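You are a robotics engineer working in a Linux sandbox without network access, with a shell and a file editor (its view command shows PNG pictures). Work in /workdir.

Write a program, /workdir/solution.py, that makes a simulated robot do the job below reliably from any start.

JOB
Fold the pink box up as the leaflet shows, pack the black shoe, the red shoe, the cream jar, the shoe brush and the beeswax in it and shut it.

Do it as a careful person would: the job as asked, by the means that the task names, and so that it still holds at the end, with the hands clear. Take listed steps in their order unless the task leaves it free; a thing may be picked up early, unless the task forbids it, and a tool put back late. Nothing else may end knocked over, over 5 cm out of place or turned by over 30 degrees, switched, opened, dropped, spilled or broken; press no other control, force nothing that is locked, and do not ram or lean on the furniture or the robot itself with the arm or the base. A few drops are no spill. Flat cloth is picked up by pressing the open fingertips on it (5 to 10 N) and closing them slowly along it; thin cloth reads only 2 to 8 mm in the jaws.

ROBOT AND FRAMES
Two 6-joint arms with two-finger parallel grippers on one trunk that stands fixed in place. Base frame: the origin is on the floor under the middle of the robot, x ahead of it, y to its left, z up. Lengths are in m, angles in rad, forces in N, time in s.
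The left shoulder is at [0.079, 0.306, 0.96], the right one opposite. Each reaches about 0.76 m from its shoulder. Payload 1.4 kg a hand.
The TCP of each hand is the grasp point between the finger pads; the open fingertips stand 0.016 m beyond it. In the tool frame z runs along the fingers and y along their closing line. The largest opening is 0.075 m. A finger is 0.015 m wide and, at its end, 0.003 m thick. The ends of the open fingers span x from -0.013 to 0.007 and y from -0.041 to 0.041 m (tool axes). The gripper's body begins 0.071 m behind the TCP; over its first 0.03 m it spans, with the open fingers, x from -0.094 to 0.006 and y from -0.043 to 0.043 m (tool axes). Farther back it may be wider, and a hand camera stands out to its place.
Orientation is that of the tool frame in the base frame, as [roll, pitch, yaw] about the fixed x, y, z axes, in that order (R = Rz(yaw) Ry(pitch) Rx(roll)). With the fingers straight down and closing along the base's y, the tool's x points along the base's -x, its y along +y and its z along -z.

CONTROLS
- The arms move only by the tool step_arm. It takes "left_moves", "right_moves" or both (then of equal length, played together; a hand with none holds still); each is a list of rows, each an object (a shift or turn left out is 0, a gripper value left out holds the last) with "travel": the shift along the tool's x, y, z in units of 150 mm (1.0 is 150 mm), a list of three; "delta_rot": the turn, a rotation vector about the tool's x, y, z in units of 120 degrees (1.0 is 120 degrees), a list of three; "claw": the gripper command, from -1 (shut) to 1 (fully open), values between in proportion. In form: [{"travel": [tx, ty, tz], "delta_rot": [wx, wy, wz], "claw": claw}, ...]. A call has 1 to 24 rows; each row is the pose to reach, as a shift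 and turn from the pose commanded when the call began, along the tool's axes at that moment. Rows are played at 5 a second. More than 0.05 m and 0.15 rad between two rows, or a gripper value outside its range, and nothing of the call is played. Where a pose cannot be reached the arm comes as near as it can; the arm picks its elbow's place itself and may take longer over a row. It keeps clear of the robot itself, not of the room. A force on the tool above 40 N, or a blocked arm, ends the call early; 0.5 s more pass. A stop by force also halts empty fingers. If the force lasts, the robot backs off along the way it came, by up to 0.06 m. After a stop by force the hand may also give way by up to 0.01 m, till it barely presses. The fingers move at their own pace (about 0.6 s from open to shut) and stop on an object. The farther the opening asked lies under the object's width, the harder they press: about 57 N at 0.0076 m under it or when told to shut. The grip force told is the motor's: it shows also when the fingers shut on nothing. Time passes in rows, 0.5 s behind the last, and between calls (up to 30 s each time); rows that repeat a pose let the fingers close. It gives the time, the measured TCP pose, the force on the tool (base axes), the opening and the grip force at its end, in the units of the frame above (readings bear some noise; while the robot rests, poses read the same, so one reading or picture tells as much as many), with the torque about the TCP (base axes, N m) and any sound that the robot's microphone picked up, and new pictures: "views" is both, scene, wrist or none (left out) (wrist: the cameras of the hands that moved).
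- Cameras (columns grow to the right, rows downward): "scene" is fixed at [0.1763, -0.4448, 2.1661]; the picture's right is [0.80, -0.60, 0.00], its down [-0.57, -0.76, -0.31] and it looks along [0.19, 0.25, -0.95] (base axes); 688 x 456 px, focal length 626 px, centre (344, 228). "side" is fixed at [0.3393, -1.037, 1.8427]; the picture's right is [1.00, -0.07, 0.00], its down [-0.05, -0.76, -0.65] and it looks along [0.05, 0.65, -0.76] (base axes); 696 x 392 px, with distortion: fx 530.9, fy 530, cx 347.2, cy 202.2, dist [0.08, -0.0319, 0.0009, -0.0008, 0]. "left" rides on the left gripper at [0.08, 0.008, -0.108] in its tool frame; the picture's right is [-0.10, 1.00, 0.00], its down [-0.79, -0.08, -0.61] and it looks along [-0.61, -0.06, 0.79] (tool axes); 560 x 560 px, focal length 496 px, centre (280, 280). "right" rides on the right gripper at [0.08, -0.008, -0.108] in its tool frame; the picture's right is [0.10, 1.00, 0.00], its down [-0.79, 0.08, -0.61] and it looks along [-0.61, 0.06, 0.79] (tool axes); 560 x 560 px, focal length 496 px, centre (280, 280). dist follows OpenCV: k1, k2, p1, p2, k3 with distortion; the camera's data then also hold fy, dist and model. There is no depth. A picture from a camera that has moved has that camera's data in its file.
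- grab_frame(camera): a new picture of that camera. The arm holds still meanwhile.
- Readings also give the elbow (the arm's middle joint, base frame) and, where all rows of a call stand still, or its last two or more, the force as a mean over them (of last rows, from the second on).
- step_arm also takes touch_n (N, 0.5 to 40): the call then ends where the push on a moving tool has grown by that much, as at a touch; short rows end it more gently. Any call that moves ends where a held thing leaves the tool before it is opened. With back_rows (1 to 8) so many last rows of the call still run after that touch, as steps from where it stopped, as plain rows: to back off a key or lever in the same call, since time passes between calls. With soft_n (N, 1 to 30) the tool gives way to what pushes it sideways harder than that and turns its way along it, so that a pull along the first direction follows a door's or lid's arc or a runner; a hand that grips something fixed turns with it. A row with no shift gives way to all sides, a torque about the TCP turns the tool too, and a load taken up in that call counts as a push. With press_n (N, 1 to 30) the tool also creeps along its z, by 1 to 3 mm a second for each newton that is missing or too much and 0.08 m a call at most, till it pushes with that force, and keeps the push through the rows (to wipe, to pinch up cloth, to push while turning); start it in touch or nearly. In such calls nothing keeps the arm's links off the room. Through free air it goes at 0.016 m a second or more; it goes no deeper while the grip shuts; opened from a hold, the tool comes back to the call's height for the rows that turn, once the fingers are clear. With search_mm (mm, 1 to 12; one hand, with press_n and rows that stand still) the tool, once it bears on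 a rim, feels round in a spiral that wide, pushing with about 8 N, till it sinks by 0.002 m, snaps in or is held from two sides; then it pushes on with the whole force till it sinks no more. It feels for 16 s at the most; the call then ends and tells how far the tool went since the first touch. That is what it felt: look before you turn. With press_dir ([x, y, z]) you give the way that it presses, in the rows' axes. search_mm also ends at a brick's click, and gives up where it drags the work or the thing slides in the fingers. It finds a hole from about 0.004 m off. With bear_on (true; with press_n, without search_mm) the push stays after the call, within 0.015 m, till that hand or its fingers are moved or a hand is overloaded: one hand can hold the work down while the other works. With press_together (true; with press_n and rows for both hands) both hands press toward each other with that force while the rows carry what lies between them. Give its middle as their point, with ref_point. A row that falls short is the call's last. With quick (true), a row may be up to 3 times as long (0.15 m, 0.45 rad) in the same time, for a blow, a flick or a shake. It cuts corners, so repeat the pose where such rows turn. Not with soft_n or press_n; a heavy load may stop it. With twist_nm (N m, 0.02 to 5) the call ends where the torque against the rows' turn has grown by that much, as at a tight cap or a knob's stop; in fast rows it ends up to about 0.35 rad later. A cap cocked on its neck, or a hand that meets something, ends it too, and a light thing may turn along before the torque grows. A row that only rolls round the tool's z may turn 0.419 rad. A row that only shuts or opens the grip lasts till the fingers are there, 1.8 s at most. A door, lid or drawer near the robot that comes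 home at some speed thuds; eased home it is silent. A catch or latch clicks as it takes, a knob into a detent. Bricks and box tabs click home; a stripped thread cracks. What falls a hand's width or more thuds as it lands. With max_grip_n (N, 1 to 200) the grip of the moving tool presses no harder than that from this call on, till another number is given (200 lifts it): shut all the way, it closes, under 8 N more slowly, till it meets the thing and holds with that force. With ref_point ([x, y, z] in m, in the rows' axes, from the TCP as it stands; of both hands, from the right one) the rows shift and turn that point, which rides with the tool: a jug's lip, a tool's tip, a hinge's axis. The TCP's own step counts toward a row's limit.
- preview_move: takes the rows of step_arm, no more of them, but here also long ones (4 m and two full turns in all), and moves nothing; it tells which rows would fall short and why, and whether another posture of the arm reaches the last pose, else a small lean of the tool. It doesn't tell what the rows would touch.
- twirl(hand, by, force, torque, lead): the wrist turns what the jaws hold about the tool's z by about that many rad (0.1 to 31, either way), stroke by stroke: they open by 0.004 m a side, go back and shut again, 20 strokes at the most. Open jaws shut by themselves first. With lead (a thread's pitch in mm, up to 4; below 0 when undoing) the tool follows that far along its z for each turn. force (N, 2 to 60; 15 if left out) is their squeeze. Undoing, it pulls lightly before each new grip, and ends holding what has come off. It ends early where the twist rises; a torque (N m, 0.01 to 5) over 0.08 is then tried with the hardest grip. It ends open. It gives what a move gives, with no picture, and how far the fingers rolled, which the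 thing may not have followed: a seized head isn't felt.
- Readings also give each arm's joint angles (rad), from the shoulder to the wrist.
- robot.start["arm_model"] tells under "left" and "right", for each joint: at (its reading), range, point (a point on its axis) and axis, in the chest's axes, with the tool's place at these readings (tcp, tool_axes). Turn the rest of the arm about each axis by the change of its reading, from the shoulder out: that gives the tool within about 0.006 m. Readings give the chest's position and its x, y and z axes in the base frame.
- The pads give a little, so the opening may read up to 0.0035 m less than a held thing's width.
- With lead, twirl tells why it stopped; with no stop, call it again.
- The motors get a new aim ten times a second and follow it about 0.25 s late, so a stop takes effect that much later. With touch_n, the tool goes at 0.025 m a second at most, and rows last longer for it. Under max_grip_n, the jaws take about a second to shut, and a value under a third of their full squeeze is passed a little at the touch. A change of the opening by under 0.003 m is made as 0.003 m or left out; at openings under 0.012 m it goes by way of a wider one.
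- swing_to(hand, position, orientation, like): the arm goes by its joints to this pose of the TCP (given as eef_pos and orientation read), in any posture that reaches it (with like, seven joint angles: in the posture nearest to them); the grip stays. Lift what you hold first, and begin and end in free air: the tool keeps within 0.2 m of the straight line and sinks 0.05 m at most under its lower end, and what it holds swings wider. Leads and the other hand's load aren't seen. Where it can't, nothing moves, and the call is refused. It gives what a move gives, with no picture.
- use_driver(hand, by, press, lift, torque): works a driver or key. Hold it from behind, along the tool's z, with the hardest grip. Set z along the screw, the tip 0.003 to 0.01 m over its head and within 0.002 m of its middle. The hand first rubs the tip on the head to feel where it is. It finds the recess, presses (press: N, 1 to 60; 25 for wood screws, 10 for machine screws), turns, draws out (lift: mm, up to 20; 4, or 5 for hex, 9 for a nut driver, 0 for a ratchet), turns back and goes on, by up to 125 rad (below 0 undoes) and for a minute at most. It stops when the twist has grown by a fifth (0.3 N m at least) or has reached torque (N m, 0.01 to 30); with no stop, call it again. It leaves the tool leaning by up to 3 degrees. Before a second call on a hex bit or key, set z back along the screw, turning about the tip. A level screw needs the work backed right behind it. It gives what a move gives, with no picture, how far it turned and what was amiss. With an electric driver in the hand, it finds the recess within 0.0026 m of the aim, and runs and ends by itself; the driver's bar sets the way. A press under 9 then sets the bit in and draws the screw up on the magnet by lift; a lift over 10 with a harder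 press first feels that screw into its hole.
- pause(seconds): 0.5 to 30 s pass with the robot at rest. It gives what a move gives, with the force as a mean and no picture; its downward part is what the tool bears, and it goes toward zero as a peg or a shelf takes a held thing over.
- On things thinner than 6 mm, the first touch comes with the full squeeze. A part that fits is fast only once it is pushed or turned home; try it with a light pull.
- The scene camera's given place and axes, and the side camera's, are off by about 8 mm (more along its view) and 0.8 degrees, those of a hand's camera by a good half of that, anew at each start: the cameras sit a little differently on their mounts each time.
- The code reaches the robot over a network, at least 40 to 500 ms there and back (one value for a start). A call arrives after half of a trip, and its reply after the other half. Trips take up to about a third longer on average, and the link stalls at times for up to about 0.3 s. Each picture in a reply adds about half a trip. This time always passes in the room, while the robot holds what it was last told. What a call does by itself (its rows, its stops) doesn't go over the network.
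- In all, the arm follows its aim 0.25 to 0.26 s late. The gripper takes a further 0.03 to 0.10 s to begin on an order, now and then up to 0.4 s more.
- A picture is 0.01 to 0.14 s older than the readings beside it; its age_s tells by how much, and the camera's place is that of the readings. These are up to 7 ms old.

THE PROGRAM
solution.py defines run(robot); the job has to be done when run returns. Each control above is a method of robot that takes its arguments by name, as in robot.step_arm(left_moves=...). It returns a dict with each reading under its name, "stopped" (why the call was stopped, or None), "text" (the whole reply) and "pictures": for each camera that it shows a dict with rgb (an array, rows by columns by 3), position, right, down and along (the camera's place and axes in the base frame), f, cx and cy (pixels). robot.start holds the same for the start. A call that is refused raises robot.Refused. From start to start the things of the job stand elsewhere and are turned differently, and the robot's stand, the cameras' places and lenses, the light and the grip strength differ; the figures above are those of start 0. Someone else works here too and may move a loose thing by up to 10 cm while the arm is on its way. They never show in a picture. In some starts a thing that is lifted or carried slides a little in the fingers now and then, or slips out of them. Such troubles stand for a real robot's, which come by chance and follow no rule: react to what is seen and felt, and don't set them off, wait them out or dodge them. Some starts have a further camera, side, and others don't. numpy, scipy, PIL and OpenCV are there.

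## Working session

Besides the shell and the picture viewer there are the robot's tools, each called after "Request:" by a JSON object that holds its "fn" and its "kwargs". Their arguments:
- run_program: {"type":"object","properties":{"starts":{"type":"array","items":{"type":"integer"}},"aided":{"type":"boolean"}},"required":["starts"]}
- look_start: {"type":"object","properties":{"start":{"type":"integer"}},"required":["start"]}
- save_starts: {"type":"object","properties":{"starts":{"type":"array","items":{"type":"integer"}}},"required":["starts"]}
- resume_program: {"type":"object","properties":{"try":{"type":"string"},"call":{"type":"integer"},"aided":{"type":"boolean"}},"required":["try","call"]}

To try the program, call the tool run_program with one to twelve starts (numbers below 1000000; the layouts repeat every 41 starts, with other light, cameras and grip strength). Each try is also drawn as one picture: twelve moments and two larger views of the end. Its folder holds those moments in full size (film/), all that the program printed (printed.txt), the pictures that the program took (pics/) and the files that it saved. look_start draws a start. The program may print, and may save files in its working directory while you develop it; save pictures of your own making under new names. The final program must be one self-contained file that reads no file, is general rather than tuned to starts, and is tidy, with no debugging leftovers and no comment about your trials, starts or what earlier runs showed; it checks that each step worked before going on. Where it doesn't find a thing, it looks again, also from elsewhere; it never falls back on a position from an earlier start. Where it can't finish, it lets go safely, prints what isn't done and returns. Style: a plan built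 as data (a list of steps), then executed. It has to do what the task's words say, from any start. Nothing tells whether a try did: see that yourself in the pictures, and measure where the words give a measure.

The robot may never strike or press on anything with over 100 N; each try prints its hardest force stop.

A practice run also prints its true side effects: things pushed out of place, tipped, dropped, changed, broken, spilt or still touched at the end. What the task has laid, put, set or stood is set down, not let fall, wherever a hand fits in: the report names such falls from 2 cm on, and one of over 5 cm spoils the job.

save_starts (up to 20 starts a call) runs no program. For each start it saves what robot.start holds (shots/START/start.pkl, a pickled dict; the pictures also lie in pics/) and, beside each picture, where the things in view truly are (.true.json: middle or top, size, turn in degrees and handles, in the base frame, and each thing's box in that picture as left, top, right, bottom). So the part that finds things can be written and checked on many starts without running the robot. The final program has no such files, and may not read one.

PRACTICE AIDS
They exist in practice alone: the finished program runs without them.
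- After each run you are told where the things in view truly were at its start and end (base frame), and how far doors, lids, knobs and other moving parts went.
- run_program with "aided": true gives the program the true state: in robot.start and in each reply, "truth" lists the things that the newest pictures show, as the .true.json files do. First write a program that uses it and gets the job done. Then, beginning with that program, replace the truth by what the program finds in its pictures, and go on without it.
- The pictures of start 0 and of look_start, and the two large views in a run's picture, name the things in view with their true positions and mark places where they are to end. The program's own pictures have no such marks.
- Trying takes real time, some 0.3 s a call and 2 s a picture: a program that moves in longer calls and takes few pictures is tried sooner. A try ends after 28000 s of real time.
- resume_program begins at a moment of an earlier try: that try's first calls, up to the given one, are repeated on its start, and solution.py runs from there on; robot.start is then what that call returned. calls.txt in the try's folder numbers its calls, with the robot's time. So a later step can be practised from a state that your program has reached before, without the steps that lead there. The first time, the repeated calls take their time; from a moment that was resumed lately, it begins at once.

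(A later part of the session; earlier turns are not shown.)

```bash
cd /workdir && ls && wc -l src/*.py dev.py mk.sh y4.py
```

```text
__pycache__
dev.py
dry.py
fit1.py
fit2.py
lib0.py
lib1.py
lib2.py
log.pkl
mk.sh
mont.py
off1.py
off2.py
off3.py
off4.py
off5.py
old
pics
runs
scan1.py
scan2.py
shots
solution.py
src
start0
t0.py
tab.py
top.py
v
x1.py
x2.py
x3.py
x4.py
x5.py
y1.py
y2.py
y3.py
y4.py
y5.py
  207 src/a_geom.py
   68 src/b_box.py
  171 src/c_arm.py
  238 src/d_see.py
   74 src/e_start.py
   98 src/f_plan.py
  218 src/g_fold.py
   99 src/h_move.py
   54 dev.py
    5 mk.sh
    6 y4.py
 1238 total
```

```bash
cd /workdir && cat src/a_geom.py src/b_box.py src/c_arm.py
```

```text
"""Fold the pink box from its flat blank, pack five things into it and shut it.

Lengths are in mm and poses are 4x4 matrices. Angles are in degrees, but for joint angles (rad).
"""
import cv2
import numpy as np
from scipy.ndimage import map_coordinates
from scipy.spatial.transform import Rotation

HANDS = ("left", "right")
OTHER = {"left": "right", "right": "left"}
SIDE = {"left": 1, "right": -1}
TABLE = 740.0


class Stuck(Exception):
    """A step cannot be finished."""


# ---------------------------------------------------------------- poses

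def shift(x=0.0, y=0.0, z=0.0):
    pose = np.eye(4)
    pose[:3, 3] = x, y, z
    return pose


def _about(i, j, degrees):
    pose = np.eye(4)
    pose[i, i] = pose[j, j] = cos(degrees)
    pose[j, i] = sin(degrees)
    pose[i, j] = -pose[j, i]
    return pose


def sin(degrees):
    return np.sin(np.radians(degrees))


def cos(degrees):
    return np.cos(np.radians(degrees))


def bearing(x, y):
    return np.degrees(np.arctan2(y, x))


def wrap(degrees, period=360.0):
    return (degrees + period / 2) % period - period / 2


def rx(degrees):
    return _about(1, 2, degrees)


def ry(degrees):
    return _about(2, 0, degrees)


def rz(degrees):
    return _about(0, 1, degrees)


def pose_of(axes, position):
    pose = shift(*position)
    pose[:3, :3] = axes
    return pose


def nudge(six):
    """The pose of a shift (mm) and a rotation vector (degrees)."""
    return pose_of(cv2.Rodrigues(np.radians(six[3:6]))[0], six[:3])


def inverse(pose):
    return pose_of(pose[:3, :3].T, -pose[:3, :3].T @ pose[:3, 3])


def apply(pose, points):
    return np.asarray(points, float) @ pose[:3, :3].T + pose[:3, 3]


def turn_of(pose):
    return Rotation.from_matrix(pose[:3, :3]).as_rotvec(degrees=True)


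def blend(a, b, share):
    step = inverse(a) @ b
    return a @ nudge(np.r_[step[:3, 3], turn_of(step)] * share)


def unit(vectors):
    vectors = np.asarray(vectors, float)
    return vectors / (np.linalg.norm(vectors, axis=-1, keepdims=True) + 1e-12)


# ---------------------------------------------------------------- kinematics

DOWN = ry(180)                      # fingers straight down, closing along y
TIP = 16.0                          # the fingertips' place along the tool's z
OPEN = 75.0
UPPER_ARM, FOREARM, FOREARM_DROP, WRIST = 264.0, 245.0, 60.0, 74.0
FLANGE = ry(90) @ shift(44.0, 0, 166.4)
AXES = (2, 1, 1, 1, 2, 0)
LOW = np.array([-2.58, -1.536, -1.536, -1.536, -1.536, -2.059])
HIGH = np.array([2.58, 2.059, 1.483, 1.536, 1.536, 2.059])
STIFFNESS = np.array([80e3, 80e3, 80e3, 10e3, 10e3, 10e3])      # N mm / rad
FLEX = np.array([0.5, 0.5, 1.0, 15.0, 15.0, 15.0]) * 1e-6       # rad / N mm, unseen by the motors
LOAD_FLEX = 0.4 * FLEX
FRICTION = np.array([0.004, 0.0045, 0.004, 0.005, 0.005, 0.005])  # rad by which a joint trails
LINK_WEIGHTS = ((1, (0, 0, 132), 12.8), (2, (122, 0, 30), 9.8), (3, (0, 0, 0), 4.4),
                (4, (0, 0, 0), 3.9), (6, (-30, 0, -100), 7.4))


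def links(hand, q):
    """The frames of the six joints and of the tool."""
    steps = ((60, 300 * SIDE[hand], 960), (20, 0, 0), (0, 0, UPPER_ARM), (FOREARM, 0, FOREARM_DROP),
             (WRIST, 0, 0), (0, 0, 0))
    frames, frame = [], np.eye(4)
    for step, axis, angle in zip(steps, AXES, np.degrees(q)):
        frame = frame @ shift(*step) @ (rx, ry, rz)[axis](angle)
        frames.append(frame)
    return frames + [frame @ FLANGE]


def forward(hand, q):
    return links(hand, q)[6]


def solve(hand, pose):
    """Joint angles for a tool pose, and how far they lie inside the arm's limits (below 0: out of reach)."""
    wrist = pose @ inverse(FLANGE)
    x, y, z = wrist[:3, 3] - (60, 300 * SIDE[hand], 960)
    swivel = bearing(x, y)
    axes = rz(-swivel) @ wrist
    pitch, yaw = bearing(axes[0, 0], -axes[2, 0]), np.degrees(np.arcsin(np.clip(axes[1, 0], -1, 1)))
    rest = rz(-yaw) @ ry(-pitch) @ axes
    out, up = np.hypot(x, y) - 20 - WRIST * cos(pitch), z + WRIST * sin(pitch)
    span, lower = np.hypot(out, up), np.hypot(FOREARM, FOREARM_DROP)
    bend = np.degrees(np.arccos(np.clip((span ** 2 - UPPER_ARM ** 2 - lower ** 2) / (2 * UPPER_ARM * lower), -1, 1)))
    shoulder = bearing(up, out) - bearing(UPPER_ARM + lower * cos(bend), lower * sin(bend))
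    elbow = bend + bearing(FOREARM, FOREARM_DROP) - 90
    q = np.radians([swivel, shoulder, elbow, wrap(pitch - shoulder - elbow), yaw, bearing(rest[1, 1], rest[2, 1])])
    return q, min(np.minimum(q - LOW, HIGH - q).min(), (UPPER_ARM + lower - 4 - span) / 100)


def torques(frames, point, force, joints=6):
    """The joint torques with which the arm exerts a force at a point."""
    return np.array([np.cross(point - frame[:3, 3], force) @ frame[:3, axis] if i < joints else 0.0
                     for i, (frame, axis) in enumerate(zip(frames, AXES))])


def sag(hand, q):
    """How far the links bend beyond the motors under their own weight."""
    frames = links(hand, q)
    return FLEX * sum(torques(frames, apply(frames[link], centre), (0, 0, -weight), link + 1)
                      for link, centre, weight in LINK_WEIGHTS)


# The arm as balls: link, centre, radius. The jaws' balls are counted from the pad and mirrored.
JAW_BALLS = np.array([(7, 1, 9, 0), (-15, 19, -19, 0), (-65, 32, -50, 0), (16, 9, -53, 2)])
ARM_BALLS = ((6, (-93, 50, -69), 1), (6, (-93, -50, -69), 1), (6, (-59, 50, -92), 0), (6, (-59, -50, -92), 0),
             (6, (-12, 48, -81), 0), (6, (-12, -48, -81), 0), (6, (-103, 0, -84), 2), (6, (-28, 0, -133), 26),
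             (6, (-40, 0, -165), 28), (6, (-54, 0, -153), 30), (6, (10, 0, -118), 0), (6, (47, 0, -128), 2),
             (6, (87, 0, -125), 9), (4, (-4, 0, -16), 33), (3, (10, 0, 0), 52), (3, (78, 0, 60), 37),
             (3, (57, 0, 59), 36), (3, (-5, 29, 7), 26), (3, (-5, -29, 7), 26), (3, (72, 0, 38), 34),
             (2, (212, 0, 52), 43), (2, (175, 0, 53), 36), (2, (143, 0, 75), 41), (2, (100, 0, 59), 33),
             (2, (25, 0, 68), 80), (2, (-4, 0, 2), 62))
RADII = np.r_[JAW_BALLS[:, 3], JAW_BALLS[:, 3], [ball[2] for ball in ARM_BALLS]]
BEAM_FRONT, BEAM_LOW, BEAM_HIGH, BEAM_END = 166.0, 782.0, 870.0, 430.0


def balls(hand, q, gap):
    frames, jaw = links(hand, q), JAW_BALLS[:, :3] + (0, gap / 2, 0)
    return np.r_[apply(frames[6], np.r_[jaw, jaw * (1, -1, 1)]),
                 [apply(frames[link], centre) for link, centre, _ in ARM_BALLS]]


def beam_clearance(centres):
    """How far an arm's balls are from the beam that carries the arms."""
    x, y, z = centres.T
    beyond = np.maximum(np.c_[x - BEAM_FRONT, abs(y) - BEAM_END, np.maximum(BEAM_LOW - z, z - BEAM_HIGH)], 0)
    return (np.linalg.norm(beyond, axis=1) - np.maximum(RADII, 8)).min()


# The hand more finely: a finger's far edge and thickness along the tool's z, and the blocks behind the fingers.
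FINGER_Z, FINGER_EDGE, FINGER_BACK = (-40, -31, -12, TIP), (-94, -45, -27, -6.3), (24, 15.4, 7.5, 2.7)
BLOCKS = np.array([((-94, -45, -90), (7, 45, -62)), ((-76, -32, -200), (-12, 32, -85)), ((0, -20, -138), (98, 20, -104))])


def hand_clearance(tool, gap, points):
    """How far the hand is from the nearest of the points."""
    points = apply(inverse(tool), points)
    x, y, z = points[:, 0], abs(points[:, 1]) - gap / 2, points[:, 2]
    finger = np.max([0.75 * (np.interp(z, FINGER_Z, FINGER_EDGE) - x), x - 6.6, -y,
                     y - np.interp(z, FINGER_Z, FINGER_BACK), z - TIP, -70 - z], axis=0)
    blocks = np.maximum(BLOCKS[:, :1] - points, points - BLOCKS[:, 1:]).max(2)
    return min(finger.min(), blocks.min())


def hand_height(tool, gap):
    """How far the hand, its fingers aside, is above the table."""
    knuckles = [(x, side * (gap / 2 + 24), -40) for x in (-94, 6.6) for side in (-1, 1)]
    blocks = np.where(tool[2, :3] > 0, BLOCKS[:, 0], BLOCKS[:, 1])
    return apply(tool, np.r_[knuckles, blocks])[:, 2].min() - TABLE


# ---------------------------------------------------------------- the blank

CARD = 3.0


def _mirrored(half):
    return half + [(-x, y) for x, y in reversed(half)]


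def _panels():
    """name: (parent, a point of the crease, bearing away from the crease, outline), all in the flat blank."""
    panels = {
        "base": (None, None, None, _mirrored([(121.5, -70.7), (121.5, 67.4)])),
        "front wall": ("base", (0, -70.7), -90, _mirrored([(121.7, -111.8), (121.7, -70.7)])),
        "wall top": ("front wall", (0, -111.8), -90, _mirrored([(119, -118.4), (119, -111.8)])),
        "inner wall": ("wall top", (0, -118.4), -90, _mirrored([(116.1, -158.3), (119, -118.4)])),
        "back wall": ("base", (0, 67.4), 90, _mirrored([(121.7, 67.4), (121.7, 108.5)])),
        "lid": ("back wall", (0, 108.5), 90, _mirrored([(117.4, 108.5), (117.4, 236.6)])),
        "lid flap": ("lid", (0, 236.6), 90, _mirrored([(111.9, 236.6), (100.7, 269.1)])),
    }
    for end, sign in (("left", -1), ("right", 1)):
        outward = 90 - 90 * sign
        for name, parent, crease, away, outline in (
                ("side", "base", (121.5, -1.8), outward, [(121.5, -67.4), (162.6, -67.4), (162.6, 63.8), (121.5, 63.8)]),
                ("front ear", end + " side", (142.8, -67.4), -90,
                 [(124.7, -121.2), (150.9, -121.2), (160.9, -101), (160.9, -67.4), (124.7, -67.4)]),
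                ("back ear", end + " side", (142.8, 63.8), 90,
                 [(124.7, 63.8), (160.9, 63.8), (160.9, 92), (150.9, 112.2), (124.7, 112.2)]),
                ("wing", "lid", (117.4, 183.0), outward,
                 [(117.4, 114.3), (124.5, 116), (131, 120.7), (138.5, 129.2), (150.3, 149.4), (150.3, 216.9), (117.4, 229.7)]),
                ("tab", "inner wall", None, None, [(50.6, -161.2), (82.5, -161.2), (84.5, -158.3), (48.6, -158.3)])):
            panels[f"{end} {name}"] = (parent, crease and (sign * crease[0], crease[1]), away,
                                       [(sign * x, y) for x, y in outline[::sign]])
    return panels


PANELS = _panels()
HINGES = [name for name, panel in PANELS.items() if panel[1]]
CREASE = {name: shift(*PANELS[name][1], CARD / 2) @ rz(PANELS[name][2]) for name in HINGES}
UNCREASE = {name: inverse(frame) for name, frame in CREASE.items()}


def _rim(outline, spacing=4.0):
    """Points along a counter-clockwise outline at mid thickness, and the outline's direction there."""
    points, directions = [], []
    for a, b in zip(outline, outline[1:] + outline[:1]):
        a, b = np.array([*a, CARD / 2]), np.array([*b, CARD / 2])
        length = np.linalg.norm(b - a)
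        count = int(length // spacing)
        points += [a + (b - a) * (i + 0.5) / count for i in range(count)]
        directions += [(b - a) / length] * count
    return np.array(points), np.array(directions)


RIMS = {name: _rim(panel[3]) for name, panel in PANELS.items()}
SLABS = {name: np.array([(x, y, z) for x, y in panel[3] for z in (0, CARD)]) for name, panel in PANELS.items()}


def unfold(box, angles):
    """The pose that carries each panel from the flat blank to its place."""
    poses = {}
    for name, (parent, crease, _, _) in PANELS.items():
        poses[name] = poses[parent] if parent else box
        if crease:
            poses[name] = poses[name] @ CREASE[name] @ ry(-angles[name]) @ UNCREASE[name]
    return poses


# ---------------------------------------------------------------- arms

class Pose:
    """Where the tool is to be: its true pose, the jaws' opening and the force it exerts at a point of the tool."""

    def __init__(self, tool, gap=None, force=(0, 0, 0), at=(0, 0, TIP)):
        self.tool, self.gap = tool, gap
        self.force, self.at = np.array(force, float), np.array(at, float)

    def toward(self, other, share):
        gap = None if other.gap is None else self.gap + (other.gap - self.gap) * share
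        at = other.at if other.force.any() else self.at
        return Pose(blend(self.tool, other.tool, share), gap, self.force + (other.force - self.force) * share, at)


class Arm:
    """One arm, steered in true poses: its calibration, give under load and friction are made up for."""

    def __init__(self, cell, hand):
        self.cell, self.hand = cell, hand
        self.goal = Pose(self.tool(), self.gap())
        self.command = self.joints()
        self.aim = self.joints()
        self.trail = np.zeros(6)
        self.trim = np.zeros(6)

    def reading(self, name):
        return self.cell.readings[f"{self.hand}_{name}"]

    def read_pose(self):
        return pose_of(Rotation.from_euler("xyz", self.reading("orientation")).as_matrix(),
                       np.array(self.reading("eef_pos")) * 1000)

    def joints(self):
        return solve(self.hand, self.read_pose())[0]

    def gap(self):
        return self.reading("finger_gap") * 1000

    def force(self):
        return np.array(self.reading("ft_force"))

    def bent_joints(self):
        """The joint angles with the links' bend under their weight and under the force asked for."""
        q = self.joints()
        load = self.load(q, self.goal) if hasattr(self, "goal") else 0
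        return q + sag(self.hand, q) - LOAD_FLEX * load

    def tool(self):
        world = self.cell.world
        return world.stand(self.hand) @ forward(self.hand, self.bent_joints() + world.offsets(self.hand))

    def load(self, q, pose):
        frames = links(self.hand, q)
        return torques(frames, apply(frames[6], pose.at), pose.force)

    def push(self):
        """The force that the tool exerts, from how far its joints give way."""
        q = self.joints()
        frames = links(self.hand, q)
        point = apply(frames[6], self.goal.at)
        give = np.array([torques(frames, point, axis) for axis in np.eye(3)]).T / STIFFNESS[:, None]
        return np.linalg.lstsq(give, self.command - self.trail - self.trim - q, rcond=None)[0]

    def plan(self, pose):
        """The readings to expect at a pose, the command that gives them, and the margin to the arm's limits."""
        q, margin = solve(self.hand, inverse(self.cell.world.stand(self.hand)) @ pose.tool)
        load = self.load(q, pose)
        expected = q - self.cell.world.offsets(self.hand) - sag(self.hand, q) + LOAD_FLEX * load
        command = expected + load / STIFFNESS
        return expected, command, min(margin, solve(self.hand, forward(self.hand, command))[1])

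    def swing(self, pose):
        """Go by the joints to a pose in free air."""
        expected, command, margin = self.plan(pose)
        if margin < 0:
            raise Stuck(f"the {self.hand} arm cannot reach its place")
        target, sign = forward(self.hand, command), -SIDE[self.hand]
        like = [sign * command[0], command[1], 0.0, command[2] + np.pi / 2, command[3],
                np.pi / 2 - sign * command[4], sign * command[5]]
        self.cell.call("swing_to", hand=self.hand, position=(target[:3, 3] / 1000).tolist(),
                       orientation=Rotation.from_matrix(target[:3, :3]).as_euler("xyz").tolist(),
                       like=[float(angle) for angle in like])
        self.goal = Pose(pose.tool, self.goal.gap)
        self.command, self.aim = command, command
        self.trail, self.trim = np.zeros(6), np.zeros(6)
        if pose.gap is not None and abs(pose.gap - self.goal.gap) > 0.5:
            self.move(pose)

    def rows(self, poses, step, turn):
        """Cut the way through the poses into rows that the arm can play: (pose, plain command)."""
        rows, last, last_command = [], self.goal, self.aim
        for pose in poses:
            pose = Pose(pose.tool, last.gap if pose.gap is None else pose.gap, pose.force, pose.at)
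            _, command, margin = self.plan(pose)
            if margin < 0:
                raise Stuck(f"the {self.hand} arm cannot reach its place")
            way = inverse(forward(self.hand, last_command)) @ forward(self.hand, command)
            count = int(max(np.linalg.norm(way[:3, 3]) / step, np.linalg.norm(turn_of(way)) / turn)) + 1
            for i in range(1, count + 1):
                between = last.toward(pose, i / count)
                rows.append((between, self.plan(between)[1]))
            last, last_command = pose, command
        return rows

    def encode(self, rows):
        """The rows of one call of step_arm; each joint is led by as much as its friction holds it back."""
        origin, moves = inverse(forward(self.hand, self.command)), []
        for pose, aim in rows:
            self.trail = np.clip(self.trail + 2 * (aim - self.aim), -FRICTION, FRICTION)
            self.goal, self.aim = pose, aim
            self.command = np.clip(aim + self.trail + self.trim, LOW + 0.003, HIGH - 0.003)
            way = origin @ forward(self.hand, self.command)
            moves.append({"travel": (way[:3, 3] / 150).tolist(), "delta_rot": (turn_of(way) / 120).tolist(),
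                          "claw": float(np.clip(2 * pose.gap / OPEN - 1, -1, 1))})
        return moves

    def move(self, *poses, step=25.0, turn=6.0, **options):
        return self.cell.play({self: self.rows(poses, step, turn)}, **options)

    def settle(self, within=0.8):
        """Trim the command in free air till the fingertips stand where they should."""
        for _ in range(4):
            miss = inverse(self.goal.tool) @ self.tool()
            if np.linalg.norm(apply(miss, (0, 0, TIP)) - (0, 0, TIP)) < within and np.linalg.norm(turn_of(miss)) < 0.5:
                return
            error = self.plan(self.goal)[0] - self.joints()
            self.trail = np.clip(self.trail + 4 * error, -FRICTION, FRICTION)
            self.trim = np.clip(self.trim + 0.7 * error, -0.012, 0.012)
            self.move(self.goal)

    def resume(self):
        """Take the arm's measured place as its command, after a call that ended short."""
        self.goal = Pose(np.eye(4), self.goal.gap)
        self.goal.tool = self.tool()
        self.command, self.aim = self.joints(), self.joints()
        self.trail, self.trim = np.zeros(6), np.zeros(6)


class Cell:
    """The robot, its latest readings and what is known of its surroundings."""

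    def __init__(self, robot):
        self.robot, self.readings = robot, robot.start
        self.world = World()
        self.arms = {hand: Arm(self, hand) for hand in HANDS}

    def call(self, name, **arguments):
        reply = getattr(self.robot, name)(**arguments)
        if "left_eef_pos" in reply:
            self.readings = reply
        return reply

    def play(self, rows, **options):
        """Play rows for one arm or both; False if they were cut short."""
        count = max(len(way) for way in rows.values())
        for first in range(0, count, 24):
            moves = {f"{arm.hand}_moves": arm.encode((way + way[-1:] * count)[:count][first:first + 24])
                     for arm, way in rows.items()}
            reply = self.call("step_arm", **moves, **options)
            if reply["stopped"] or "out of reach" in reply["text"]:
                for arm in self.arms.values():
                    arm.resume()
                return False
        return True

    def look(self, camera):
        picture = self.call("grab_frame", camera=camera)["pictures"][camera]
        return View(camera, picture, self.arms.get(camera))
```

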